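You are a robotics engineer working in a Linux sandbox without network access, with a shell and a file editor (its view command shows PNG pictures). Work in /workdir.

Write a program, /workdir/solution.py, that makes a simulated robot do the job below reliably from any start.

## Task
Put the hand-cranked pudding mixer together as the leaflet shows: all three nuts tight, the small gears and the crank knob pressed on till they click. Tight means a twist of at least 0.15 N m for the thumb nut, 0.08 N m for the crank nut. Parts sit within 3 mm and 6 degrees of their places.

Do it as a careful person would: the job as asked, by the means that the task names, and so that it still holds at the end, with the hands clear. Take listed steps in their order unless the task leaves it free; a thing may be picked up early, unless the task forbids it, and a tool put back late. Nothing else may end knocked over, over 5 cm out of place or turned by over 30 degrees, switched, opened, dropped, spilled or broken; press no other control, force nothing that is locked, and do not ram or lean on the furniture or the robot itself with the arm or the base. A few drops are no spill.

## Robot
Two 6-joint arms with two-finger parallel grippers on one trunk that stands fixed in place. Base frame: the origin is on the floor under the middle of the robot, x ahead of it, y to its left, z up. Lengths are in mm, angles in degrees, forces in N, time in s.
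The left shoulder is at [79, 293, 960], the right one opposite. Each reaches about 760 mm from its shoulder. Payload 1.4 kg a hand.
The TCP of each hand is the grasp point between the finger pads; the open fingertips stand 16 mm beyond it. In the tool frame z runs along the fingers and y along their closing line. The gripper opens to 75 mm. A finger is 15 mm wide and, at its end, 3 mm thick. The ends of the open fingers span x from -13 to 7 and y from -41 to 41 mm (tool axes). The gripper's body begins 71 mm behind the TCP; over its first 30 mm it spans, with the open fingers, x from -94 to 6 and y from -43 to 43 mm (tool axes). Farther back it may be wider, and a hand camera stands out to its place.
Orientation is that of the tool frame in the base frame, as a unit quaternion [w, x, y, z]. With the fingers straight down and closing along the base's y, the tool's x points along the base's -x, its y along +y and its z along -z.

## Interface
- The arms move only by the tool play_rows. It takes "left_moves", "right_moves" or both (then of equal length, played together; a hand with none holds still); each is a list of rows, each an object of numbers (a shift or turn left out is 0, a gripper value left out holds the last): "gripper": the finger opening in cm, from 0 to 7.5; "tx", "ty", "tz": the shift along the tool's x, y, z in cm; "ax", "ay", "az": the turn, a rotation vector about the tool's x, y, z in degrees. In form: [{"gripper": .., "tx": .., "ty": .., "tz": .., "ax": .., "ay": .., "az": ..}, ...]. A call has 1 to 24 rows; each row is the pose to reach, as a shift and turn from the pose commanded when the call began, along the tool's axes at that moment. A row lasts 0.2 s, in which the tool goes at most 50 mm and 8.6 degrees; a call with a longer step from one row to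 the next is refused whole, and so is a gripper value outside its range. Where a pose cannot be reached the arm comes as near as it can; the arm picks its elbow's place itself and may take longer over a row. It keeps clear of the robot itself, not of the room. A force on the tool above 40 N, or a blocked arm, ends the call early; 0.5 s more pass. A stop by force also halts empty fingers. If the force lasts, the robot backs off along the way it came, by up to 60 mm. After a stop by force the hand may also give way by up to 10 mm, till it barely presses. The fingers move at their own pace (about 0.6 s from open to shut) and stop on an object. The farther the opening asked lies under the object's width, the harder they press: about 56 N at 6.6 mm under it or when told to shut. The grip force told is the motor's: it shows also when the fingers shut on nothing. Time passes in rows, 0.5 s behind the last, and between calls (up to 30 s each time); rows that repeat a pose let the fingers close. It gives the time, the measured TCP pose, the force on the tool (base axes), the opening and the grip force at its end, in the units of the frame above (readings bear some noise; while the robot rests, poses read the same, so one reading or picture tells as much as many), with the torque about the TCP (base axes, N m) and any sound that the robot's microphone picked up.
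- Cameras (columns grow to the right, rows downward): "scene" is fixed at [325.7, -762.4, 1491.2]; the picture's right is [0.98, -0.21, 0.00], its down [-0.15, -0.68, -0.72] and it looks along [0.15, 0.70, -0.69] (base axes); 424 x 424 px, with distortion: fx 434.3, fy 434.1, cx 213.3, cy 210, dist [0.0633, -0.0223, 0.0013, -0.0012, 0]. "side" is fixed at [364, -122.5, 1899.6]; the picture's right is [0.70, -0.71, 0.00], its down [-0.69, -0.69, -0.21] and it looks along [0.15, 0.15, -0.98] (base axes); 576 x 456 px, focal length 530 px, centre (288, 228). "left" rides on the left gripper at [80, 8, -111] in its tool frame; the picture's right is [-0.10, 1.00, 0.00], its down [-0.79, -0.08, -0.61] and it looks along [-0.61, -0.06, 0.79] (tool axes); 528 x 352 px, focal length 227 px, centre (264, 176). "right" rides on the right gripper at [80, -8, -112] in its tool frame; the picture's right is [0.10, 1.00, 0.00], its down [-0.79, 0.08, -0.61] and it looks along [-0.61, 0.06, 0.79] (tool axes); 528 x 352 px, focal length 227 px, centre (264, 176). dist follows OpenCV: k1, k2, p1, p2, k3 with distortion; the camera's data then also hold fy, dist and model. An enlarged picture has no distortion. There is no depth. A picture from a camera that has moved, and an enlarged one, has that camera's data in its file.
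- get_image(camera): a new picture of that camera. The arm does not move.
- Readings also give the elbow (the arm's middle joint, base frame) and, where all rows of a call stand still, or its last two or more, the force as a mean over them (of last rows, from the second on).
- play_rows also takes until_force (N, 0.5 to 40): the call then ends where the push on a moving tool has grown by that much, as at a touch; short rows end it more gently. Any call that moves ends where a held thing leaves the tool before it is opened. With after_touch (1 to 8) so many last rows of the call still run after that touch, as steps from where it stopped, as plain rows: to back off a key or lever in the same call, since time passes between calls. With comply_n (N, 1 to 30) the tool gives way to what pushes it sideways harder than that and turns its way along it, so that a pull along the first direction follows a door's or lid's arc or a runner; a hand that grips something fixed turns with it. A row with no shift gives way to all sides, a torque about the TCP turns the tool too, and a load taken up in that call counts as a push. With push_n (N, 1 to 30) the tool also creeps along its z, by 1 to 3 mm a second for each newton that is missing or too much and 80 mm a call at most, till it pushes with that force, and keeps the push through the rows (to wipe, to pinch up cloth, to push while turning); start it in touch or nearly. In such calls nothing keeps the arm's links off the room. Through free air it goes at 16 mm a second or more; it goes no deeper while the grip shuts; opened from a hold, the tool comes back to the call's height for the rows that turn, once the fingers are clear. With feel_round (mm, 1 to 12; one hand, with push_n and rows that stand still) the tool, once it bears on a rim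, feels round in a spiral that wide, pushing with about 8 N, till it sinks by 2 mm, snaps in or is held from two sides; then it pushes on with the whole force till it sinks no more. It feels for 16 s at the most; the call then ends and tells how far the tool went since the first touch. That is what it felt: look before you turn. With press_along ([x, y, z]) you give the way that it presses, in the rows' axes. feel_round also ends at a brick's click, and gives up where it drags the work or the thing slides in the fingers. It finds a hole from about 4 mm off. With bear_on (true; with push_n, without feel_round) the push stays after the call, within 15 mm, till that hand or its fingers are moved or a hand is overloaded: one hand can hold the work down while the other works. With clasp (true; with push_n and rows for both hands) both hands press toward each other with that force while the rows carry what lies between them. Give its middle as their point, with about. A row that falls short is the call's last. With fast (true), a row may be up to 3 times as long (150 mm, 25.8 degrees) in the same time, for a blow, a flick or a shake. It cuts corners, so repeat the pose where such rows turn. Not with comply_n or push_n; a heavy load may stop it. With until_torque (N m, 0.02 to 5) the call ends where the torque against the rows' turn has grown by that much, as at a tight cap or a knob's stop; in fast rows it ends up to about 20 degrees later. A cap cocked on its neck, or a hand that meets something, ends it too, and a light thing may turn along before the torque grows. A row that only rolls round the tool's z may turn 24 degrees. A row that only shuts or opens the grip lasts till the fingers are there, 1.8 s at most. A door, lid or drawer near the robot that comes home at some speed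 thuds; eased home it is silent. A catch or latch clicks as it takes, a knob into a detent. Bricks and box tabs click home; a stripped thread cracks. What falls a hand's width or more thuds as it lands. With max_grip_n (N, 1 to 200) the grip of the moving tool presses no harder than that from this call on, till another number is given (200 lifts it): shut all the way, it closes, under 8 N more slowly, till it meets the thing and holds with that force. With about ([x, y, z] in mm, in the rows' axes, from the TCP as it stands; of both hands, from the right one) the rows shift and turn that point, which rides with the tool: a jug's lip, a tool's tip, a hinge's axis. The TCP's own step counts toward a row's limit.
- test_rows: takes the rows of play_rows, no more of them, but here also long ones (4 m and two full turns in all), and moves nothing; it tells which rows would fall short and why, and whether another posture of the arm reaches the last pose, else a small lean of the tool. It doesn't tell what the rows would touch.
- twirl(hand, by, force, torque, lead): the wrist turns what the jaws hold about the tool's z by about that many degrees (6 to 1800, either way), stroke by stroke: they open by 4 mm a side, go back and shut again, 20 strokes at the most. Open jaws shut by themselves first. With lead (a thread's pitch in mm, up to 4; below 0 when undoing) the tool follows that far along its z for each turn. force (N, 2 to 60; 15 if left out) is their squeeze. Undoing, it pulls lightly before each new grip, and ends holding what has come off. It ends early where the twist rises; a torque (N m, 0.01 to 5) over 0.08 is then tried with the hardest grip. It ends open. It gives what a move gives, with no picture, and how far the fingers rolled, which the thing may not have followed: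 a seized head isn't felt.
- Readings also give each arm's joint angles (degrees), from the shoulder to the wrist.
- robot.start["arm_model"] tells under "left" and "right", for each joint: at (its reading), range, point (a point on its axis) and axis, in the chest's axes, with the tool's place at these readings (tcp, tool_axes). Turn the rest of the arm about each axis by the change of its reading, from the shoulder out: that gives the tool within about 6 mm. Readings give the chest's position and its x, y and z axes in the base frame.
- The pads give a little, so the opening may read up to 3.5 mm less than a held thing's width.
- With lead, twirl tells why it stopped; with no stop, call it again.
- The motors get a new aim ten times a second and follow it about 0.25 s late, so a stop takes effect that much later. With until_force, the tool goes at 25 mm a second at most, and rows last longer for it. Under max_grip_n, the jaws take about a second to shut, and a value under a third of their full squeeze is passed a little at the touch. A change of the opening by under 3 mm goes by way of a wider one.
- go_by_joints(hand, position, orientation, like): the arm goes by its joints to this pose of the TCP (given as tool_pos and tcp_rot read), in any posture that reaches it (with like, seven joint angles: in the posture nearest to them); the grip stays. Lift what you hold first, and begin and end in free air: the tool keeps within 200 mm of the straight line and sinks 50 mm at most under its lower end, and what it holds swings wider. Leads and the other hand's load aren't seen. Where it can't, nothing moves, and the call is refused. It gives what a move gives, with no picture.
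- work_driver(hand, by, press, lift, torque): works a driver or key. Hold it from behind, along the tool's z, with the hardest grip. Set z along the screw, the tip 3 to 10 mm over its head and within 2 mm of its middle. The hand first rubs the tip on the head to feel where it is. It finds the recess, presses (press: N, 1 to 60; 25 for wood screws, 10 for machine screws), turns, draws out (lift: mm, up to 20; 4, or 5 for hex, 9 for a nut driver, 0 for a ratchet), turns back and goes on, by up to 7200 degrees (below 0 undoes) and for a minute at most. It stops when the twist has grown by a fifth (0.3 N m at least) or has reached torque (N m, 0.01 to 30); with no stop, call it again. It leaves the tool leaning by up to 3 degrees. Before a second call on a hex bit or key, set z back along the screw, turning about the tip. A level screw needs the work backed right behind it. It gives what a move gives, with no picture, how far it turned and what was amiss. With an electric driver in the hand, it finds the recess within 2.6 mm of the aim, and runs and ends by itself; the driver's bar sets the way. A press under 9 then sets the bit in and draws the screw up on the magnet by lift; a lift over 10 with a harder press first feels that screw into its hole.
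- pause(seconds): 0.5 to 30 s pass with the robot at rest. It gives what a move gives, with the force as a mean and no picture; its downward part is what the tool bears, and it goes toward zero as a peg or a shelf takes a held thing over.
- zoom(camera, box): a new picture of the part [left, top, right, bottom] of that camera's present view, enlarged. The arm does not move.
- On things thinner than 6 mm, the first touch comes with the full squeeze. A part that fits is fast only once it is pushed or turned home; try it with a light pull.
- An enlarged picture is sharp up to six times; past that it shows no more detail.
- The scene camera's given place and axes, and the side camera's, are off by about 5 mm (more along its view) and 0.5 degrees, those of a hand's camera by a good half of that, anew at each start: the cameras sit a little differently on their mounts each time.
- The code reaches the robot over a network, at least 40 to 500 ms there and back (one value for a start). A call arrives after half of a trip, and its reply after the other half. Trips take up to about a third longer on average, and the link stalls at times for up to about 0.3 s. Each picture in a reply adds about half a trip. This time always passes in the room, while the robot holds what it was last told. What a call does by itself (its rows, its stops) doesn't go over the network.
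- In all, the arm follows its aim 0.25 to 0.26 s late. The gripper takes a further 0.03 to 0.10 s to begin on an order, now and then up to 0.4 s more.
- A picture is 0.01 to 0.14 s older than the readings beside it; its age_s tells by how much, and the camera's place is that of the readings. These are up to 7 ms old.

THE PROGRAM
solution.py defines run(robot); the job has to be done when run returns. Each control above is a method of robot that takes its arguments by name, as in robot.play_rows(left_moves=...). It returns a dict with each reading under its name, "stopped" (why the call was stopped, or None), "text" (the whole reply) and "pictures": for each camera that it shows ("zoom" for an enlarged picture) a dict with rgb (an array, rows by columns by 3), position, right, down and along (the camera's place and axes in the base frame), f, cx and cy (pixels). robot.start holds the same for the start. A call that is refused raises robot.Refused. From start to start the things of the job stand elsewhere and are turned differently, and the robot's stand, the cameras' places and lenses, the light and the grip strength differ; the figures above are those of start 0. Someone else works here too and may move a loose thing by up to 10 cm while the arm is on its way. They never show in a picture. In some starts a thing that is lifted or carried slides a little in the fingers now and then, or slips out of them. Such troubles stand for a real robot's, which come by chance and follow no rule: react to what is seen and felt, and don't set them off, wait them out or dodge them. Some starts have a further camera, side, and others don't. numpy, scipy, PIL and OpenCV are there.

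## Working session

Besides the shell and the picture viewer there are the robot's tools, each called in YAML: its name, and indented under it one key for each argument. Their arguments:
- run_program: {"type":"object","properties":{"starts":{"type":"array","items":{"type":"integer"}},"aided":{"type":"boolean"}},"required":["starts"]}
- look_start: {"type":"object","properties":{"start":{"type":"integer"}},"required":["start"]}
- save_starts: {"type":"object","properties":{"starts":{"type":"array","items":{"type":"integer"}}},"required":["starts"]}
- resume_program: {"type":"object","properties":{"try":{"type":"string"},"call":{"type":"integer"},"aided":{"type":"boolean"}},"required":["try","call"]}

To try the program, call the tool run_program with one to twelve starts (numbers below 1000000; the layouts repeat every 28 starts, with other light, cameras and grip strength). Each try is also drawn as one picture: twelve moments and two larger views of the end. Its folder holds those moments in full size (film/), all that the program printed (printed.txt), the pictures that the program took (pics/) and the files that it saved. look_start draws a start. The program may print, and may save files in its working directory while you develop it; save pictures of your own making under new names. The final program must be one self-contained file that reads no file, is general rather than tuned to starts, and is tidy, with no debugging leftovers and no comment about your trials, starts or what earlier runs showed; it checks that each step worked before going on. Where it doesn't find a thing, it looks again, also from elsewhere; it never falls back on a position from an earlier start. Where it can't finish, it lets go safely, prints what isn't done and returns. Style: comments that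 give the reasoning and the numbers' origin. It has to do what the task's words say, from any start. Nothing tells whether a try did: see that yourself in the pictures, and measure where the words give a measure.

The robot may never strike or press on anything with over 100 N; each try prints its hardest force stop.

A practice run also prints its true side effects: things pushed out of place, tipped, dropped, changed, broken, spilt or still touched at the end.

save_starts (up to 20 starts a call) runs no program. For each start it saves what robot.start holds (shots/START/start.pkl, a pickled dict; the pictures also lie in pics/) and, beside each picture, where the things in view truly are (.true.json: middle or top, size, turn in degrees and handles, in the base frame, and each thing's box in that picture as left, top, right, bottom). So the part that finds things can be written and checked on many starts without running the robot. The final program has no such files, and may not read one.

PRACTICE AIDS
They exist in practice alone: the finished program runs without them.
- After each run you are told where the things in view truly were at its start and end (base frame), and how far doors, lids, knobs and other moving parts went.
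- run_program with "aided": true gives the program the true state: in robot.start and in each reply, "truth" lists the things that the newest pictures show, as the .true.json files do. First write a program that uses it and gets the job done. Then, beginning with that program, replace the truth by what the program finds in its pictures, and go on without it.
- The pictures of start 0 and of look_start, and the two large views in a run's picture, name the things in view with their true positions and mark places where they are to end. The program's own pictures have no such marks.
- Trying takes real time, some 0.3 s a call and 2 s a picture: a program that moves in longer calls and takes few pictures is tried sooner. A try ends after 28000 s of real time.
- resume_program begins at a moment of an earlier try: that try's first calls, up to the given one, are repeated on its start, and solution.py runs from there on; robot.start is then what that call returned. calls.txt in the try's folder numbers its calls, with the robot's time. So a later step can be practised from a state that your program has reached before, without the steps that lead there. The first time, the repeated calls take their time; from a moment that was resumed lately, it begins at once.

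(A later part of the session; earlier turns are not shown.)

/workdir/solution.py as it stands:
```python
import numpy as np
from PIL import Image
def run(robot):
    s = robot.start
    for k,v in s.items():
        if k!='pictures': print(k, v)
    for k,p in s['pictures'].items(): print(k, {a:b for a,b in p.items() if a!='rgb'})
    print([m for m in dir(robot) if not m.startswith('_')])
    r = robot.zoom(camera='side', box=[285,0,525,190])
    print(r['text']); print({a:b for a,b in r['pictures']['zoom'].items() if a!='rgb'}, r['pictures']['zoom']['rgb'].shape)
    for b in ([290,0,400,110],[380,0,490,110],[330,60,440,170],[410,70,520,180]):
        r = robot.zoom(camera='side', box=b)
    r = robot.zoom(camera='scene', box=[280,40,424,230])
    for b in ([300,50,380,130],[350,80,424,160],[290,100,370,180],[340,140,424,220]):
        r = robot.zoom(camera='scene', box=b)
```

View /tmp/sc0.png

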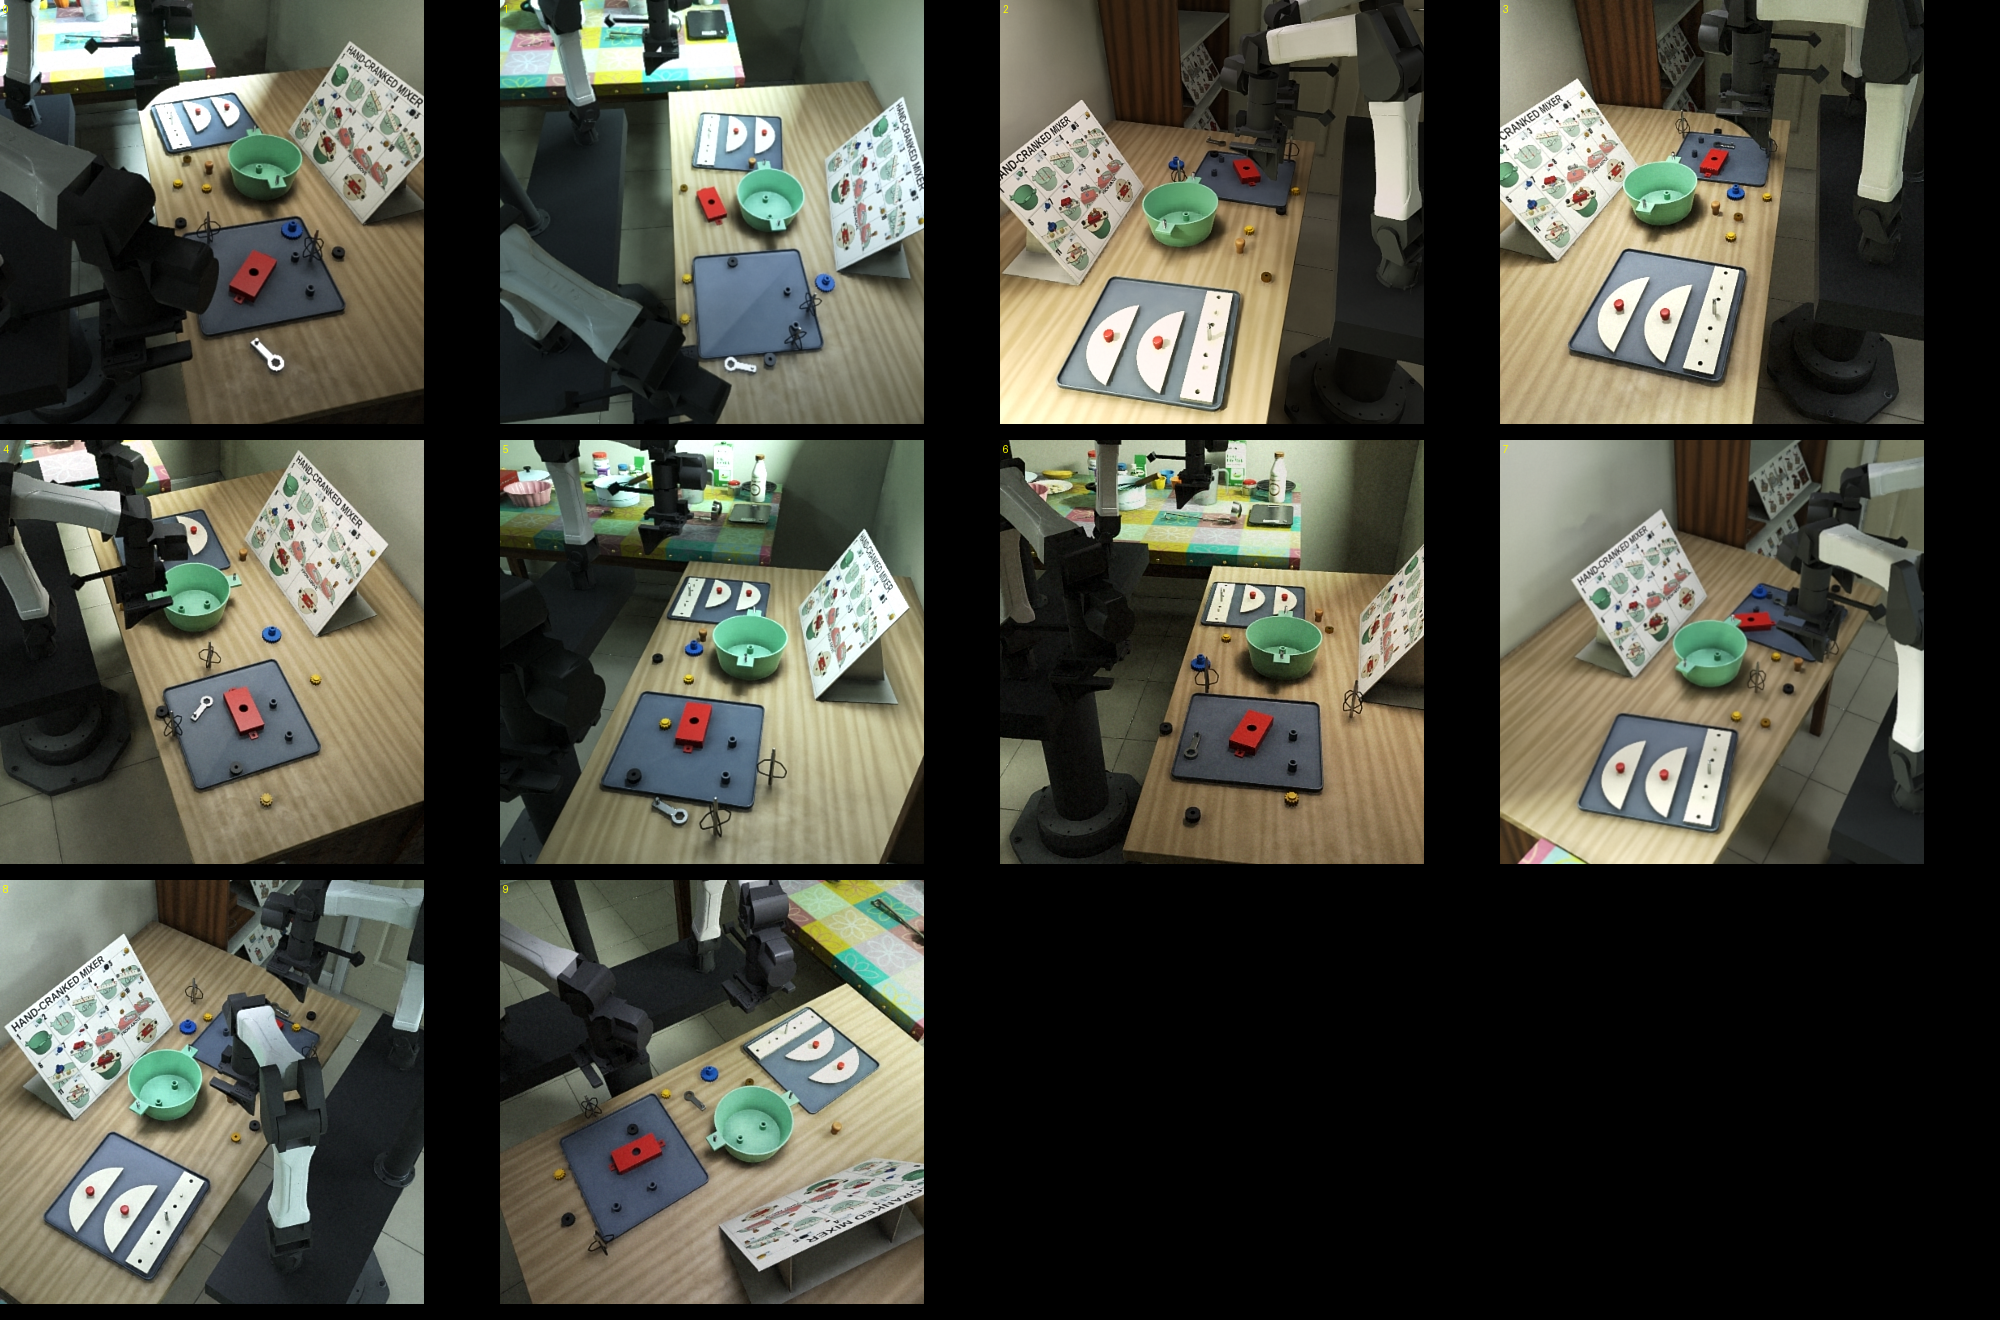

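View /tmp/sc10.png

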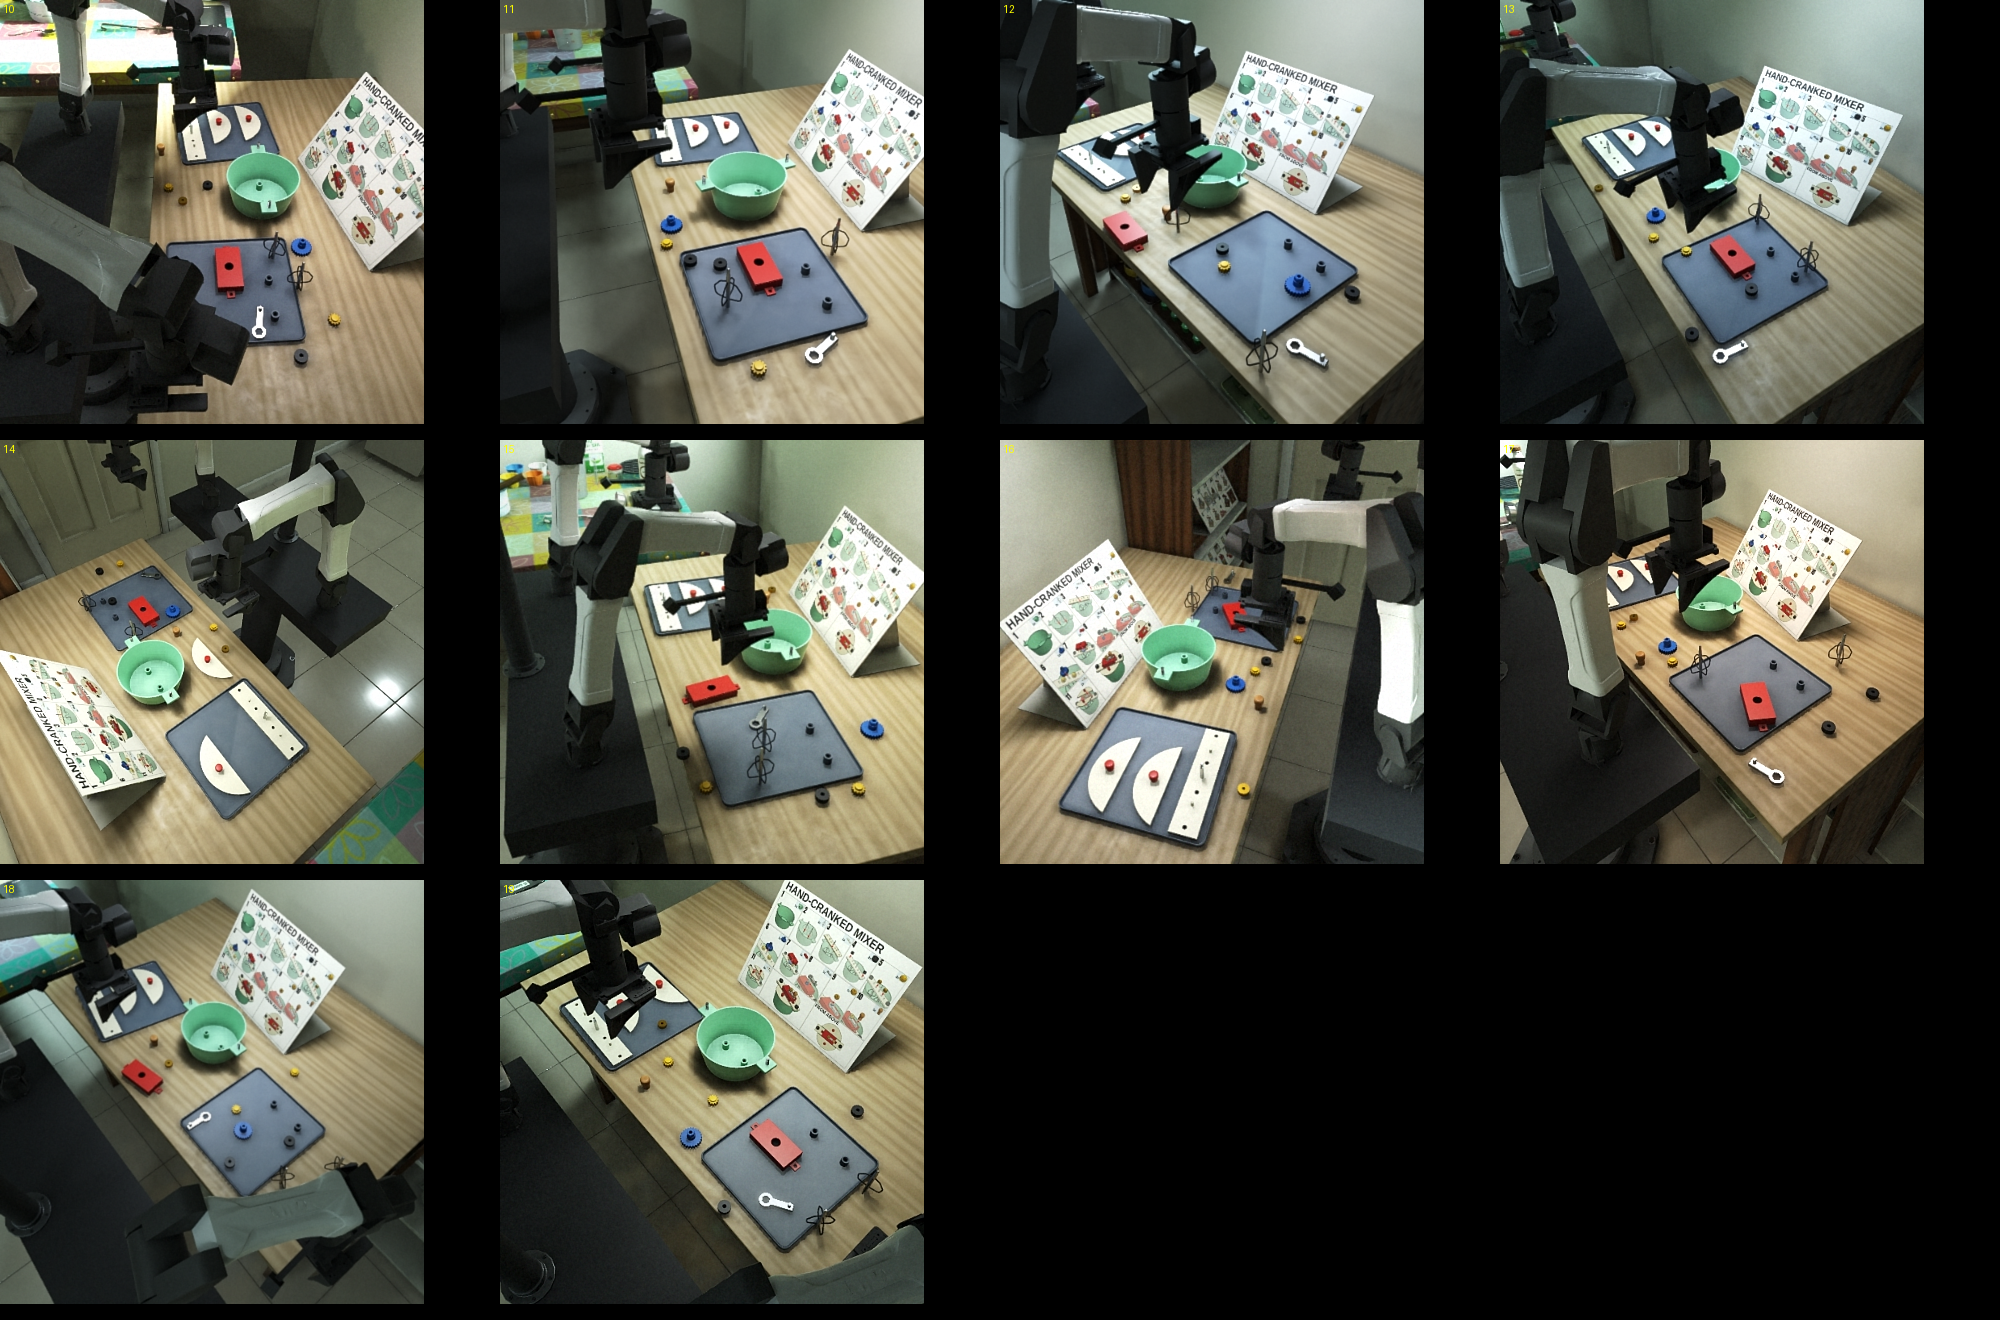

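```bash
cd /workdir; cat > /tmp/m.py <<'EOF'
import pickle, numpy as np, json, glob
for s in range(20):
    T={}
    for f in glob.glob(f'shots/{s}/pics/*.true.json'):
        for t in json.load(open(f))['things']:
            T[(t['name'],tuple(t['centre']))]=t
    print(s, ' | '.join(f"{k[0].split()[-2][:2]}{k[0].split()[-1][:4]} {k[1][0]:.0f},{k[1][1]:.0f},{t['foot_top_z'][0]:.0f} {t['yaw']:.0f}" + (f" T{t['tilt']}" if t['tilt'] else '') for k,t in sorted(T.items())))
EOF
python3 /tmp/m.py; python3 -c "
import pickle
d=pickle.load(open('shots/0/start.pkl','rb'));print(d['arm_model'])"; python3 -c "import cv2,scipy,numpy;print(cv2.__version__,scipy.__version__,numpy.__version__)"; which gcc g++ cc; python3 -c "help('modules')" 2>/dev/null | tr -s ' \n' ' ' | fold -w 3000 | head -3 | grep -o -E "(torch|sklearn|matplotlib|numba|mujoco|skimage|jax)"; df -h /workdir /tmp
```

```text
0 crarm 508,-391,720 119 | crknob 513,164,720 -24 | crnut 462,227,720 -29 | gebrid 445,408,724 -85 | gecove 532,-217,724 47 | litray 550,417,720 -85 | lagear 659,-105,724 22 | mibowl 646,94,720 -92 | smgear 419,126,720 82 | smgear 491,91,720 157 | splid 539,448,724 -85 | splid 637,457,724 -85 | thnut 404,-22,720 54 | thnut 740,-190,720 170 | wibeat 458,-96,724 52 | wibeat 671,-197,724 -117
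1 crarm 444,-357,720 -16 | crknob 563,266,724 1 | crnut 336,192,720 10 | gebrid 434,408,724 -100 | gecove 417,118,720 -75 | litray 537,389,720 -100 | lagear 693,-168,720 94 | mibowl 583,82,720 90 | smgear 320,-234,720 134 | smgear 330,-124,720 159 | splid 535,422,724 -100 | splid 632,405,724 -100 | thnut 457,-88,724 -13 | thnut 513,-349,720 -177 | wibeat 574,-316,724 151 | wibeat 629,-239,724 -36
2 crarm 591,-408,720 -11 | crknob 383,146,720 -130 | crnut 304,227,720 118 | gebrid 382,428,724 -85 | gecove 442,-217,724 117 | getray 448,-196,720 -90 | lagear 673,-215,720 -26 | mibowl 549,99,720 -90 | smgear 280,-150,720 27 | smgear 375,66,720 -178 | splid 476,469,724 -85 | splid 574,477,724 -85 | thnut 308,-41,720 119 | thnut 570,-307,724 -76 | wibeat 322,-326,724 -131 | wibeat 616,-82,720 -59
3 crarm 454,-262,724 175 | crknob 415,80,720 -162 | crnut 351,93,720 -70 | gebrid 351,406,724 -92 | gecove 465,-148,724 84 | getray 448,-196,720 -90 | lagear 375,-8,720 115 | mibowl 560,86,720 -92 | smgear 286,-7,720 125 | smgear 357,172,720 10 | splid 449,435,724 -92 | splid 547,433,724 -92 | thnut 495,-353,720 65 | thnut 567,-99,724 117 | wibeat 307,-221,724 36 | wibeat 607,-302,720 27
4 crarm 372,-493,724 -142 | crknob 654,-35,720 -11 | crnut 278,-112,720 133 | gebrid 377,83,724 88 | gecove 463,-533,724 -90 | litray 462,79,720 -91 | lagear 619,-334,720 -31 | mibowl 455,-184,720 -3 | smgear 432,-750,720 -37 | smgear 666,-502,720 9 | splid 455,112,724 -91 | splid 553,110,724 -91 | thnut 282,-470,720 14 | thnut 396,-664,724 -126 | wibeat 292,-534,720 165 | wibeat 433,-377,720 99
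5 crarm 446,-261,720 159 | crknob 400,288,720 33 | gebrid 312,511,724 -90 | gecove 448,-51,724 -90 | getray 448,-96,720 -90 | litray 417,510,720 -90 | lagear 386,232,720 88 | mibowl 540,208,720 -90 | smgear 383,-58,724 97 | smgear 400,105,720 94 | splid 409,542,724 -90 | splid 507,542,724 -90 | thnut 300,173,720 173 | thnut 360,-204,724 -86 | wibeat 537,-288,720 -15 | wibeat 625,-167,720 39
6 crarm 431,-340,724 85 | crknob 705,246,720 49 | crnut 734,184,720 -149 | gebrid 413,309,724 -91 | gecove 549,-288,724 -108 | litray 518,308,720 -91 | lagear 399,-33,720 155 | mibowl 606,5,720 -91 | smgear 450,102,720 128 | smgear 638,-459,720 -74 | splid 510,340,724 -91 | splid 608,339,724 -91 | thnut 361,-293,720 175 | thnut 459,-523,720 -163 | wibeat 431,-142,720 -117 | wibeat 767,-191,720 80
7 crarm 582,-310,724 162 | crknob 429,-66,720 17 | crnut 416,157,720 -26 | gebrid 457,355,724 -71 | gecove 624,-172,724 -143 | getray 548,-246,720 -90 | lagear 671,-325,724 98 | mibowl 635,46,720 -94 | smgear 487,173,720 -45 | smgear 498,-76,720 35 | splid 539,416,724 -71 | splid 632,448,724 -71 | thnut 417,22,720 65 | thnut 475,-473,720 166 | wibeat 377,-150,720 33 | wibeat 486,67,720 109
8 crarm 453,-410,720 171 | crknob 400,-43,720 -13 | crnut 324,53,720 33 | gebrid 339,329,724 -86 | gecove 443,-297,724 83 | getray 448,-246,720 -90 | lagear 646,-195,720 177 | mibowl 548,44,720 -90 | smgear 375,-368,724 88 | smgear 619,-261,720 17 | splid 434,368,724 -86 | splid 532,376,724 -86 | thnut 302,-4,720 70 | thnut 361,-438,720 99 | wibeat 284,-270,720 -146 | wibeat 690,-293,720 150
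9 crarm 382,73,720 13 | crknob 654,333,720 -17 | crnut 413,232,720 -13 | gebrid 323,428,724 -85 | gecove 443,-131,724 -93 | getray 448,-146,720 -90 | lagear 326,154,720 -65 | mibowl 548,144,720 -90 | smgear 321,16,720 -173 | smgear 388,-312,720 -46 | splid 418,467,724 -85 | splid 515,476,724 -85 | thnut 375,-110,724 51 | thnut 503,-332,720 124 | wibeat 278,-175,720 -96 | wibeat 602,-286,720 134
10 crarm 499,-228,724 80 | crknob 270,349,720 44 | crnut 334,142,720 135 | gebrid 363,431,724 -84 | gecove 443,-92,724 -90 | litray 467,443,720 -84 | lagear 628,-30,720 -11 | mibowl 548,144,720 -90 | smgear 294,195,720 -62 | smgear 662,-229,720 80 | splid 456,474,724 -84 | splid 554,485,724 -84 | thnut 404,198,720 148 | thnut 574,-308,720 -80 | wibeat 552,-58,724 100 | wibeat 598,-143,720 42
11 crarm 587,-409,720 24 | crknob 433,131,720 -80 | crnut 384,339,720 -130 | gebrid 477,379,724 -95 | gecove 548,-201,724 -90 | getray 548,-246,720 -90 | lagear 404,-13,720 -36 | mibowl 602,29,720 -172 | smgear 380,-73,720 81 | smgear 466,-415,720 61 | splid 576,402,724 -95 | splid 674,393,724 -95 | thnut 417,-143,724 25 | thnut 474,-172,724 46 | wibeat 457,-275,724 3 | wibeat 718,-202,720 113
12 crarm 461,-450,720 -75 | crknob 493,22,720 74 | crnut 499,170,720 -172 | gebrid 464,353,724 -87 | gecove 385,35,720 -94 | getray 548,-246,720 -90 | lagear 562,-334,724 -134 | mibowl 641,50,720 -89 | smgear 453,151,720 -115 | smgear 484,-201,724 17 | splid 563,407,723 92 T1 | splid 657,396,724 -87 | thnut 516,-156,724 -103 | thnut 632,-412,720 -149 | wibeat 377,-423,720 27 | wibeat 483,-36,720 100
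13 crarm 363,-454,720 -5 | crknob 400,125,720 155 | crnut 318,175,720 91 | gebrid 409,324,724 -88 | gecove 498,-251,724 -90 | getray 498,-296,720 -90 | lagear 407,-18,720 -76 | mibowl 580,7,720 -94 | smgear 366,-89,720 -119 | smgear 413,-177,724 -2 | splid 505,360,724 -88 | splid 603,364,724 -88 | thnut 314,-382,720 -32 | thnut 482,-355,724 -95 | wibeat 624,-183,724 81 | wibeat 625,-373,724 39
14 crarm 386,-239,724 -44 | crknob 458,43,720 -20 | crnut 364,188,720 83 | gebrid 421,443,724 -89 | gecove 498,-101,724 -90 | litray 526,445,720 -89 | lagear 416,-43,724 -132 | mibowl 609,151,720 -91 | smgear 342,95,720 -167 | smgear 447,-363,720 -178 | splid 442,190,720 -89 | splid 616,478,724 -89 | thnut 530,-371,720 -89 | thnut 562,-207,724 -165 | wibeat 576,-20,724 -171 | wibeat 640,-219,724 7
15 crarm 444,-170,724 47 | crknob 627,304,720 -101 | crnut 665,358,720 -19 | gebrid 328,351,724 -92 | gecove 361,-53,720 7 | getray 448,-246,720 -90 | lagear 672,-269,720 113 | mibowl 553,47,720 -89 | smgear 276,-328,720 10 | smgear 566,-412,720 -37 | splid 426,380,724 -92 | splid 524,376,724 -92 | thnut 251,-227,720 -135 | thnut 490,-410,720 -158 | wibeat 383,-345,724 -42 | wibeat 417,-270,724 -123
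16 crarm 613,-457,720 -93 | crknob 351,114,720 157 | crnut 319,347,720 -68 | gebrid 408,351,724 -86 | gecove 517,-225,724 -57 | litray 512,358,720 -86 | lagear 426,61,720 -96 | mibowl 584,59,720 -86 | smgear 312,-181,720 -59 | smgear 393,-5,720 111 | splid 502,390,724 -86 | splid 600,397,724 -86 | thnut 323,-280,720 -2 | thnut 375,-54,720 143 | wibeat 633,-327,724 107 | wibeat 660,-218,720 -168
17 crarm 313,-445,720 106 | crknob 281,-14,720 -50 | crnut 363,169,720 109 | gebrid 349,382,724 -97 | gecove 414,-309,724 60 | litray 453,369,720 -97 | lagear 368,-5,720 -23 | mibowl 548,44,720 -90 | smgear 315,156,720 165 | smgear 344,-65,720 87 | splid 449,402,724 -97 | splid 546,389,724 -97 | thnut 493,-450,720 147 | thnut 656,-446,720 -131 | wibeat 369,-154,724 41 | wibeat 675,-328,720 95
18 crarm 392,6,724 177 | crknob 456,309,720 150 | crnut 443,217,720 59 | gebrid 399,537,724 -101 | gecove 354,224,720 101 | litray 502,517,720 -101 | lagear 468,-92,724 -131 | mibowl 598,194,720 -90 | smgear 496,-32,724 86 | smgear 715,-43,720 67 | splid 500,549,724 -101 | splid 596,530,724 -101 | thnut 381,-139,724 -167 | thnut 542,-193,724 -63 | wibeat 447,-258,720 100 | wibeat 568,-322,720 87
19 crarm 407,-151,724 -57 | crknob 369,274,720 -140 | crnut 513,402,724 173 | gebrid 371,497,724 -92 | gecove 498,-51,724 -90 | getray 498,-96,720 -90 | lagear 364,88,720 -163 | mibowl 595,201,720 -90 | smgear 453,295,720 -8 | smgear 467,134,720 114 | splid 470,525,724 -92 | splid 586,517,724 91 | thnut 316,-86,720 -63 | thnut 710,-109,720 25 | wibeat 439,-238,720 94 | wibeat 577,-249,720 -125
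{'left': {'at': [19.07, 17.6, 0.0, 87.84, 74.29, 90.28, 18.78], 'range': [[-148.0, 173.0], [-88.0, 118.0], [0.0, 0.0], [2.0, 175.0], [-88.0, 88.0], [2.0, 178.0], [-118.0, 118.0]], 'point': [[60.0, 300.0, -40.9], [78.9, 293.4, 0.0], [78.9, 293.4, 0.0], [154.3, 267.4, 251.6], [392.6, 185.0, 244.2], [430.3, 172.0, 170.4], [393.2, 185.0, 134.9]], 'axis': [[0.0, 0.0, -1.0], [0.3267, 0.9451, 0.0], [0.0, 0.0, 0.0], [0.3267, 0.9451, 0.0], [0.3267, 0.9451, 0.0], [0.9451, -0.3267, 0.0047], [-0.006, -0.0032, 1.0]], 'slides': [False, False, False, False, False, False, False], 'tcp': [350.0, 185.6, 3.7], 'tool_axes': [[-1.0, 0.005, -0.006], [0.005, 1.0, 0.0032], [0.006, 0.0032, -1.0]]}, 'right': {'at': [-31.24, 4.99, 0.0, 102.87, 71.83, 90.48, -30.92], 'range': [[-148.0, 173.0], [-88.0, 118.0], [0.0, 0.0], [2.0, 175.0], [-88.0, 88.0], [2.0, 178.0], [-118.0, 118.0]], 'point': [[60.0, -300.0, -40.9], [77.1, -310.4, 0.0], [77.1, -310.4, 0.0], [96.7, -322.2, 263.0], [311.9, -452.7, 245.0], [346.0, -473.4, 171.2], [312.2, -453.3, 135.7]], 'axis': [[0.0, 0.0, 1.0], [0.5186, 0.855, 0.0], [0.0, 0.0, 0.0], [0.5186, 0.855, 0.0], [0.5186, 0.855, 0.0], [-0.855, 0.5186, -0.0055], [0.0003, -0.01, -1.0]], 'slides': [False, False, False, False, False, False, False], 'tcp': [268.2, -454.4, 4.7], 'tool_axes': [[-1.0, 0.0056, -0.0004], [0.0056, 0.9999, -0.01], [0.0003, -0.01, -1.0]]}}
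4.12.0 1.16.1 2.3.5
mujoco
Filesystem      Size  Used Avail Use% Mounted on
/dev/vda        252G  1.4G   80G   2% /
/dev/vda        252G  1.4G   80G   2% /which: no gcc in (/usr/local/sbin:/usr/local/bin:/usr/sbin:/usr/bin:/sbin:/bin)
which: no g++ in (/usr/local/sbin:/usr/local/bin:/usr/sbin:/usr/bin:/sbin:/bin)
which: no cc in (/usr/local/sbin:/usr/local/bin:/usr/sbin:/usr/bin:/sbin:/bin)
```

```bash
mkdir -p /workdir/src /workdir/dev; cd /workdir; cat > dev/base0.py <<'EOF'
import numpy as np, pickle, time, math
from scipy.spatial.transform import Rotation as Rot
def q2R(q): return Rot.from_quat([q[1],q[2],q[3],q[0]]).as_matrix()
def R2q(R):
    q=Rot.from_matrix(R).as_quat(); return [float(q[3]),float(q[0]),float(q[1]),float(q[2])]
def rv(v): return Rot.from_rotvec(np.radians(v)).as_matrix()
DOWN=np.diag([-1.,1.,-1.])
def ori(yaw,tilt=0.):
    # tilt>0: fingers point forward (away from camera side)
    return rv([0,0,yaw])@rv([0,-tilt,0])@DOWN
LOG=[]
class Bot:
    def __init__(s,robot):
        s.r=robot; s.last=robot.start; s.cmd={}
        for h in('left','right'):
            s.cmd[h]=(np.array(s.last[h+'_tool_pos'],float),q2R(s.last[h+'_tcp_rot']))
        LOG.append(('start',{},robot.start,None))
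    def call(s,name,**kw):
        t=time.time()
        r=getattr(s.r,name)(**kw)
        if 'left_tool_pos' in r: s.last=r
        LOG.append((name,kw,r,{h:(c[0].copy(),c[1].copy()) for h,c in s.cmd.items()},dict(s.last,pictures=None),time.time()-t))
        return r
    def pose(s,h): return np.array(s.last[h+'_tool_pos'],float),q2R(s.last[h+'_tcp_rot'])
    def move(s,h,p,R=None,grip=None,step=40.,hold=1,**kw):
        p=np.array(p,float)
        while True:
            p0,R0=s.cmd[h]
            if R is None: R=R0
            d=R0.T@(p-p0); a=np.degrees(Rot.from_matrix(R0.T@R).as_rotvec())
            n=max(1,int(math.ceil(max(np.linalg.norm(d)/step,np.linalg.norm(a)/8.))))
            m=min(n,24-hold)
            rows=[]
            for i in list(range(1,m+1))+[m]*hold:
                f=i/n; row=dict(zip(('tx','ty','tz','ax','ay','az'),[float(x) for x in np.r_[d*f/10,a*f]]))
                if grip is not None: row['gripper']=grip/10
                rows.append(row)
            f=m/n
            s.cmd[h]=(p0+R0@d*f,R0@rv(a*f))
            r=s.call('play_rows',**{h+'_moves':rows},**kw)
            if r['stopped']: print('STOP',r['stopped']); return r
            if m==n: return r
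    def err(s,h):
        p,R=s.pose(h); c,C=s.cmd[h]
        return np.round(p-c,1),np.round(np.degrees(Rot.from_matrix(R@C.T).as_rotvec()),2)
def save(name='log.pkl'):
    pickle.dump(LOG,open(name,'wb'))
EOF
cat dev/base0.py - > solution.py <<'EOF'
def run(robot):
    b=Bot(robot)
    try:
        r=b.move('right',[420,-330,900],ori(0)); print(r['text']); print(list(r.keys()), list(r['pictures'].keys())); print(b.err('right'))
        r=b.call('get_image',camera='right'); print(r['text']); print(list(r.keys()))
        r=b.move('right',[490,-390,790],ori(0)); print(b.err('right'))
        r=b.call('get_image',camera='right')
        r=b.call('zoom',camera='right',box=[176,60,352,177]); print(r['text'])
        r=b.move('right',[500,-240,820],ori(0)); print(b.err('right'))
        r=b.call('get_image',camera='right')
        r=b.call('zoom',camera='right',box=[176,60,352,177])
        r=b.move('right',[500,-240,880],ori(0)); print(b.err('right'))
        r=b.move('right',[600,-150,880],ori(20,30)); print(b.err('right')); print(r['text'])
        r=b.call('get_image',camera='right')
        r=b.move('left',[560,140,900],ori(-20,25)); print(b.err('left')); print(r['text'])
        r=b.call('get_image',camera='left')
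        r=b.move('left',[430,400,850],ori(0,0)); print(b.err('left')); print(r['text'])
        r=b.call('get_image',camera='left')
        r=b.call('pause',seconds=1); print(r['text'])
        r=b.call('test_rows',left_moves=[dict(tx=-20)]); print(r['text'])
        print([(l[0],round(l[5],2)) for l in LOG[1:]])
    finally: save()
EOF
```

```text
(no output)
```

run_program:
  starts: [0]
  aided: true

```text
start 0: the program ran to its end; ended at 15 s after 17 calls; force stops 0; side effects: none; picture: runs/003_start0/film.png
truly, at the start (base frame, mm): mixer bowl middle [646.0, 94.0, 776.0], turned -92.0 degrees; wire beater middle [671.0, -197.0, 776.0], turned -117.0 degrees; wire beater middle [458.0, -96.0, 776.0], turned 52.0 degrees; gear bridge middle [445.0, 408.0, 751.0], turned -85.0 degrees; large gear middle [659.0, -105.0, 741.0], turned 22.0 degrees; gear cover middle [532.0, -217.0, 735.0], turned 47.0 degrees; crank arm middle [508.0, -391.0, 731.0], turned 119.0 degrees; splash lid middle [539.0, 448.0, 738.0], turned -85.0 degrees; splash lid middle [637.0, 457.0, 738.0], turned -85.0 degrees; small gear middle [419.0, 126.0, 728.0], turned 82.0 degrees; small gear middle [491.0, 91.0, 728.0], turned 157.0 degrees; thumb nut middle [404.0, -22.0, 727.0], turned 54.0 degrees; thumb nut middle [740.0, -190.0, 727.0], turned 170.0 degrees; crank nut middle [462.0, 227.0, 726.0], turned -29.0 degrees; crank knob middle [513.0, 164.0, 738.0], turned -24.0 degrees; grey lid tray middle [550.0, 417.0, 726.0], turned -85.0 degrees
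truly, at the end (base frame, mm): mixer bowl middle [646.0, 94.0, 776.0], turned -92.0 degrees; wire beater middle [671.0, -197.0, 776.0], turned -117.0 degrees; wire beater middle [458.0, -96.0, 776.0], turned 52.0 degrees; gear bridge middle [445.0, 408.0, 751.0], turned -85.0 degrees; large gear middle [659.0, -105.0, 741.0], turned 22.0 degrees; gear cover middle [532.0, -217.0, 735.0], turned 47.0 degrees; crank arm middle [508.0, -391.0, 731.0], turned 119.0 degrees; splash lid middle [539.0, 448.0, 738.0], turned -85.0 degrees; splash lid middle [637.0, 457.0, 738.0], turned -85.0 degrees; small gear middle [419.0, 126.0, 728.0], turned 82.0 degrees; small gear middle [491.0, 91.0, 728.0], turned 157.0 degrees; thumb nut middle [404.0, -22.0, 727.0], turned 54.0 degrees; thumb nut middle [740.0, -190.0, 727.0], turned 170.0 degrees; crank nut middle [462.0, 227.0, 726.0], turned -29.0 degrees; crank knob middle [513.0, 164.0, 738.0], turned -24.0 degrees; grey gear tray middle [548.0, -196.0, 732.0], turned -90.0 degrees
ght_grip_width: 75.0
right_grip_force: 0.1
right_joint angles: [15.1, 51.3, 0.0, 56.3, 42.8, 88.0, -4.0]
right_elbow: [278.2, -240.9, 1125.0]
left joints allow a turn about the tool's z of: [120.0, -120.0]
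chest position: [0.3, 0.1, 960.1]
chest axes: [[1.0, 0.0, 0.0], [0.0, 1.0, 0.0], [0.0, 0.0, 1.0]]
(array([ 0.6,  0.5, -0.4]), array([-0.11, -0.69,  0.46]))
time: 13.0
left_tool_pos: [430.6, 400.5, 849.6]
left_tcp_rot: [0.006, -0.004, 1.0, -0.001]
left_contact_force: [0.4, 0.5, 0.5]
left_moment: [-0.01, -0.01, 0.01]
left_grip_width: 75.0
left_grip_force: 0.0
left_joint angles: [-13.8, 38.4, 0.0, 83.0, 58.0, 89.8, -13.4]
left_elbow: [239.1, 344.0, 1166.9]
right_tool_pos: [598.1, -152.0, 877.7]
right_tcp_rot: [0.253, -0.164, 0.953, 0.042]
right_contact_force: [4.8, 1.4, -0.8]
right_moment: [0.02, 0.06, -0.02]
right_grip_width: 75.0
right_grip_force: 0.1
right_joint angles: [15.1, 51.3, 0.0, 56.4, 42.8, 88.0, -4.0]
right_elbow: [278.2, -240.9, 1125.0]
left joints allow a turn about the tool's z of: [100.0, -130.0]
chest position: [0.3, 0.1, 960.1]
chest axes: [[1.0, 0.0001, 0.0], [-0.0001, 1.0, 0.0], [0.0, 0.0, 1.0]]
time: 14.6
left_tool_pos: [430.6, 399.7, 849.0]
left_tcp_rot: [0.003, -0.002, 1.0, -0.001]
left_contact_force: [-3.4, -0.4, 1.0]
left_mean force: [-2.31, -0.65, 0.42]
left_moment: [-0.02, -0.01, 0.04]
left_grip_width: 75.0
left_grip_force: 0.0
left_joint angles: [-13.7, 38.5, 0.0, 82.9, 58.1, 89.8, -13.5]
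left_elbow: [239.1, 344.0, 1166.9]
right_tool_pos: [598.0, -152.0, 877.7]
right_tcp_rot: [0.253, -0.165, 0.952, 0.042]
right_contact_force: [2.6, 0.7, -0.3]
right_mean force: [3.1, 0.71, 0.29]
right_moment: [-0.04, 0.02, -0.06]
right_grip_width: 75.0
right_grip_force: 0.0
right_joint angles: [15.1, 51.2, 0.0, 56.4, 42.8, 88.0, -4.0]
right_elbow: [278.2, -240.9, 1125.0]
chest position: [0.3, 0.1, 960.1]
chest axes: [[1.0, 0.0, 0.0], [0.0, 1.0, 0.0], [0.0, 0.0, 1.0]]
left hand would fall short: row 1 (row 1: joint 4 at its end (1 is at the shoulder); short by 104.0 mm and 0.0 degrees; no clear posture reaches the last pose from here; it does with the tool turned by [0.0, -30.0, 0.0] degrees about the base axes)
[('play_rows', 1.61), ('get_image', 0.57), ('play_rows', 1.08), ('get_image', 0.6), ('zoom', 0.46), ('play_rows', 1.13), ('get_image', 0.65), ('zoom', 0.37), ('play_rows', 0.66), ('play_rows', 1.2), ('get_image', 0.49), ('play_rows', 1.67), ('get_image', 0.7), ('play_rows', 1.32), ('get_image', 0.51), ('pause', 0.93), ('test_rows', 0.19)]
```

```bash
cd /workdir; ls runs/003_start0 runs/003_start0/pics; head -50 runs/003_start0/printed.txt; grep -A1 -n array runs/003_start0/printed.txt | grep array; cat runs/003_start0/calls.txt; cat > dev/mont.py <<'EOF'
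import sys
from PIL import Image, ImageDraw
def mont(files,out,cols=3,size=None):
    ims=[Image.open(f).convert('RGB') if isinstance(f,str) else Image.fromarray(f) for f in files]
    if size: ims=[i.resize((int(i.size[0]*size),int(i.size[1]*size)),Image.LANCZOS) for i in ims]
    w=max(i.size[0] for i in ims); h=max(i.size[1] for i in ims)
    W=Image.new('RGB',(w*min(cols,len(ims)),h*((len(ims)+cols-1)//cols)))
    for k,(i,f) in enumerate(zip(ims,files)):
        if isinstance(f,str): ImageDraw.Draw(i).text((2,2),f.split('/')[-1][:-4],fill='yellow')
        W.paste(i,((k%cols)*w,(k//cols)*h))
    W.save(out)
if __name__=='__main__':
    mont(sys.argv[3:],'/tmp/a.png',int(sys.argv[1]),float(sys.argv[2]))
EOF
python3 dev/mont.py 3 1 $(ls runs/003_start0/pics/*.png | grep -v 000_)
```

```text
runs/003_start0:
calls.txt
film
film.png
log.pkl
pics
printed.txt
solution.py

runs/003_start0/pics:
000_left.json
000_left.png
000_right.json
000_right.png
000_scene.json
000_scene.png
000_side.json
000_side.png
002_right.json
002_right.png
004_right.json
004_right.png
005_zoom.json
005_zoom.png
008_right.json
008_right.png
009_zoom.json
009_zoom.png
012_right.json
012_right.png
015_left.json
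015_left.png
017_left.json
017_left.png
time: 2.0
left_tool_pos: [350.2, 185.8, 963.7]
left_tcp_rot: [0.003, 0.003, 1.0, 0.002]
left_contact_force: [-0.5, 0.7, 0.2]
left_moment: [0.03, 0.01, 0.0]
left_grip_width: 75.0
left_grip_force: 0.0
left_joint angles: [19.1, 17.6, 0.0, 87.8, 74.3, 90.3, 18.8]
left_elbow: [154.1, 267.2, 1212.0]
right_tool_pos: [418.9, -332.0, 899.0]
right_tcp_rot: [-0.002, -0.002, 1.0, 0.001]
right_contact_force: [-3.7, -0.3, -0.7]
right_moment: [-0.01, 0.02, 0.02]
right_grip_width: 75.0
right_grip_force: 0.1
right_joint angles: [-4.6, 31.3, 0.0, 83.1, 65.8, 89.9, -4.8]
right_elbow: [217.0, -311.9, 1186.0]
right joints allow a turn about the tool's z of: [120.0, -110.0]
chest position: [0.3, 0.1, 960.1]
chest axes: [[1.0, 0.0, 0.0], [0.0, 1.0, 0.0], [0.0, 0.0, 1.0]]
['stopped', 'text', 'time', 'left_tool_pos', 'left_tcp_rot', 'left_contact_force', 'left_moment', 'left_grip_width', 'left_grip_force', 'left_joint angles', 'left_elbow', 'right_tool_pos', 'right_tcp_rot', 'right_contact_force', 'right_moment', 'right_grip_width', 'right_grip_force', 'right_joint angles', 'right_elbow', "right joints allow a turn about the tool's z of", 'chest position', 'chest axes', 'truth', 'pictures'] []
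(array([-1.1, -2. , -1. ]), array([0.11, 0.23, 0.23]))
taken
['stopped', 'text', 'taken', 'truth', 'pictures']
(array([-1.5,  0.5,  1.2]), array([-0.  ,  0.34, -0.23]))
3.00 times; it has an f, cx and cy of its own
(array([ 0.6, -1.4,  0.9]), array([ 0.23, -0.23,  0.34]))
(array([-0.3, -1.9, -2.3]), array([0.11, 0.23, 0.23]))
(array([-1.9, -1.9, -2.3]), array([-0.28,  0.19, -0.39]))
time: 8.5
left_tool_pos: [350.2, 185.7, 963.7]
left_tcp_rot: [0.004, 0.003, 1.0, 0.002]
left_contact_force: [-0.4, -0.5, 0.8]
left_moment: [-0.03, 0.05, -0.01]
left_grip_width: 75.0
left_grip_force: 0.1
left_joint angles: [19.1, 17.6, 0.0, 87.8, 74.3, 90.3, 18.8]
left_elbow: [154.1, 267.2, 1212.0]
right_tool_pos: [598.1, -151.9, 877.7]
right_tcp_rot: [0.253, -0.165, 0.952, 0.042]
right_contact_force: [4.1, 2.5, -0.1]
right_moment: [-0.06, 0.05, 0.0]
right_grip_width: 75.0
right_grip_force: 0.0
right_joint angles: [15.1, 51.3, 0.0, 56.3, 42.8, 88.0, -4.0]
right_elbow: [278.2, -240.9, 1125.0]
right joints allow a turn about the tool's z of: [120.0, -110.0]
chest position: [0.3, 0.1, 960.1]
chest axes: [[1.0, 0.0, 0.0], [0.0, 1.0, 0.0], [0.0, 0.0, 1.0]]
(array([-1.2,  0.8,  2.4]), array([-0.02,  0.03,  0.41]))
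22:(array([-1.1, -2. , -1. ]), array([0.11, 0.23, 0.23]))
25:(array([-1.5,  0.5,  1.2]), array([-0.  ,  0.34, -0.23]))
27:(array([ 0.6, -1.4,  0.9]), array([ 0.23, -0.23,  0.34]))
28:(array([-0.3, -1.9, -2.3]), array([0.11, 0.23, 0.23]))
29:(array([-1.9, -1.9, -2.3]), array([-0.28,  0.19, -0.39]))
50:(array([-1.2,  0.8,  2.4]), array([-0.02,  0.03,  0.41]))
71:(array([ 0.6,  0.5, -0.4]), array([-0.11, -0.69,  0.46]))
1 2.0 s play_rows
2 2.0 s get_image
3 3.6 s play_rows
4 3.7 s get_image
5 3.8 s zoom
6 5.4 s play_rows
7 5.4 s get_image
8 5.5 s zoom
9 6.7 s play_rows
10 8.5 s play_rows
11 8.6 s get_image
12 10.6 s play_rows
13 10.6 s get_image
14 13.0 s play_rows
15 13.1 s get_image
16 14.6 s pause
17 14.8 s test_rows
```

View /tmp/a.png

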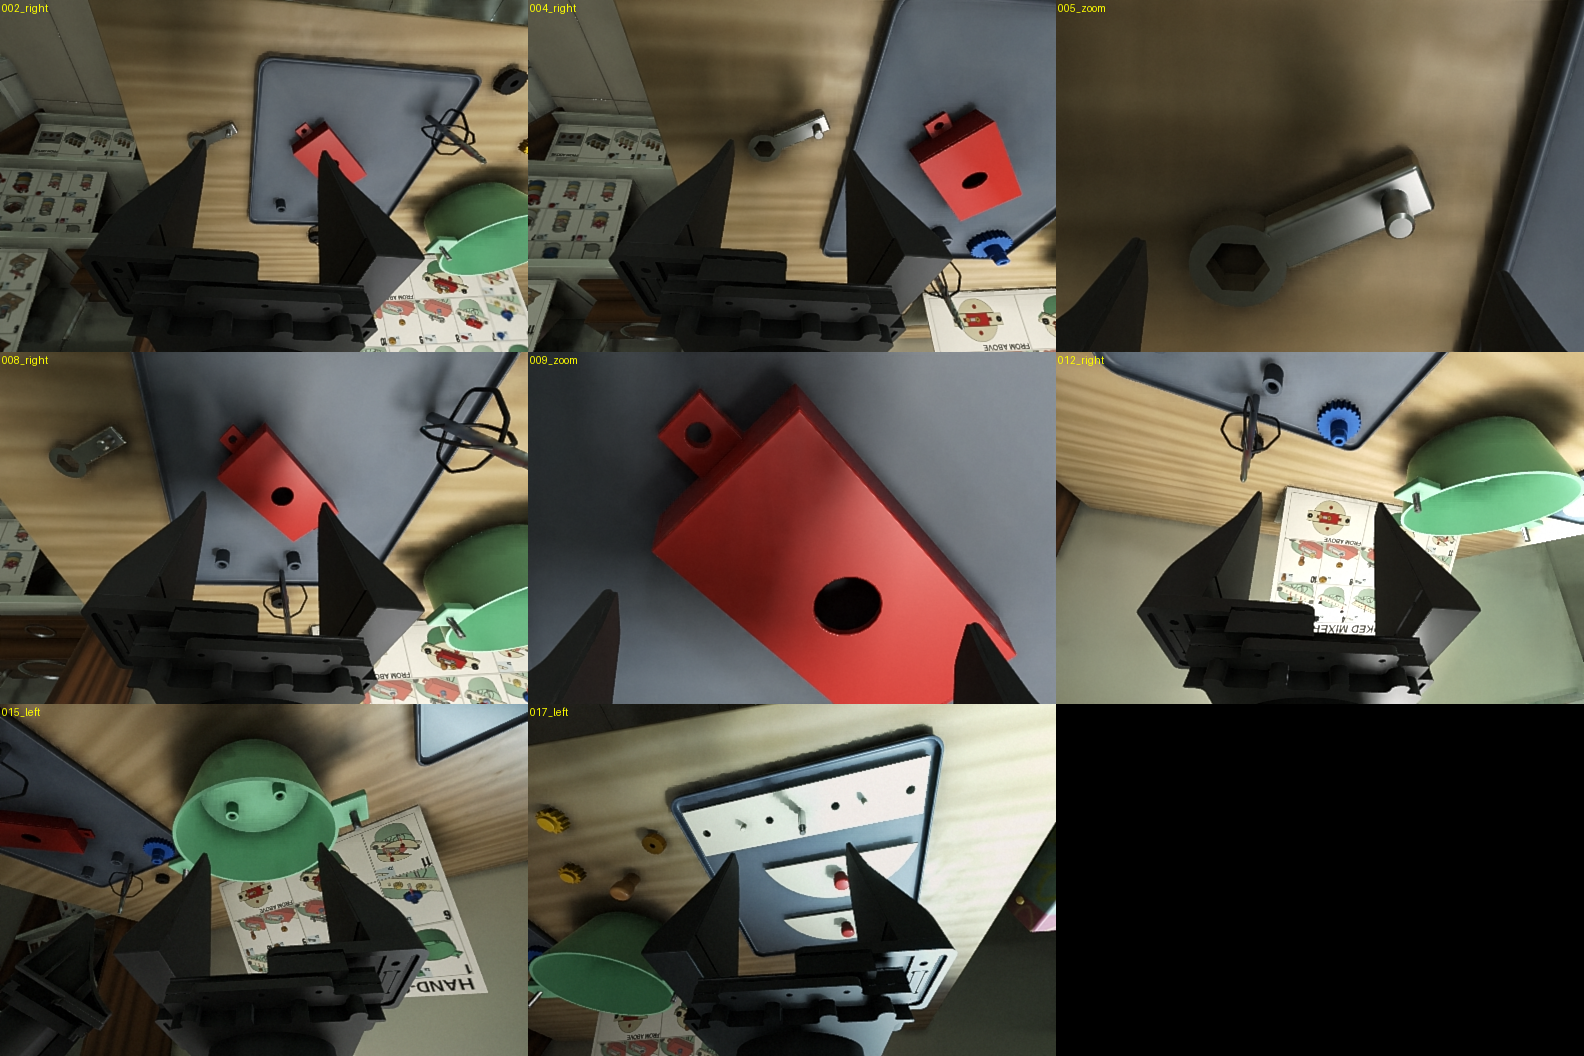

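```bash
cd /workdir; cat >> dev/base0.py <<'EOF'
def proj(cam,P):
    d=np.array(P,float)-cam['position']; z=d@cam['along']
    return np.stack([cam['cx']+cam['f']*(d@cam['right'])/z,cam['cy']+cam['f']*(d@cam['down'])/z],-1)
def zoom_at(b,name,cam,P,k):
    H,W=cam['rgb'].shape[:2]; u,v=proj(cam,P); w,h=W/k/2,H/k/2
    u=min(max(u,w),W-w); v=min(max(v,h),H-h)
    return b.call('zoom',camera=name,box=[int(u-w),int(v-h),int(u-w)+int(2*w),int(v-h)+int(2*h)])
EOF
cat dev/base0.py - > solution.py <<'EOF'
def run(robot):
    b=Bot(robot)
    def look(h,*Ps):
        c=b.call('get_image',camera=h)['pictures'][h]
        for P,k in Ps: zoom_at(b,h,c,P,k)
    try:
        b.move('left',[430,400,830],ori(0,0)); look('left',([445,408,745],3),([440,470,730],3),([450,340,730],3))
        b.move('left',[520,450,810],ori(0,0)); look('left',([539,448,745],3))
        b.move('left',[455,227,790],ori(0,0)); look('left',([462,227,726],5),([513,164,738],4))
        b.move('left',[410,126,790],ori(0,0)); look('left',([419,126,728],5),([491,91,728],5),([513,164,738],4))
        b.move('left',[410,126,900],ori(0,0))
        b.move('left',[600,120,880],ori(-20,20)); look('left',([646,94,740],3),([650,205,820],4),([642,-17,820],4))
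        b.move('left',[650,250,900],ori(-10,55)); look('left',([860,200,900],2.5),([860,100,900],2.5),([860,300,900],2.5),([800,200,800],2.5),([800,100,800],2.5),([800,300,800],2.5))
        b.move('left',[400,350,950],ori(0,0))
        b.move('right',[380,-200,900],ori(0)); b.move('right',[380,-30,900],ori(30));b.move('right',[380,-30,790],ori(0)); look('right',([404,-22,727],5),([458,-96,776],2))
        b.move('right',[380,-30,900],ori(0)); b.move('right',[600,-130,870],ori(20,25)); look('right',([659,-105,741],5),([671,-197,776],2.5),([642,-17,820],4))
        s=robot.start['pictures']
        for P in ([659,-105,741],[671,-197,776],[458,-96,776],[532,-217,735],[508,-391,731],[642,-17,820],[646,94,740],[500,130,730]):
            for n in('scene','side'): zoom_at(b,n,s[n],P,6)
    finally: save()
EOF
```

```text
(no output)
```

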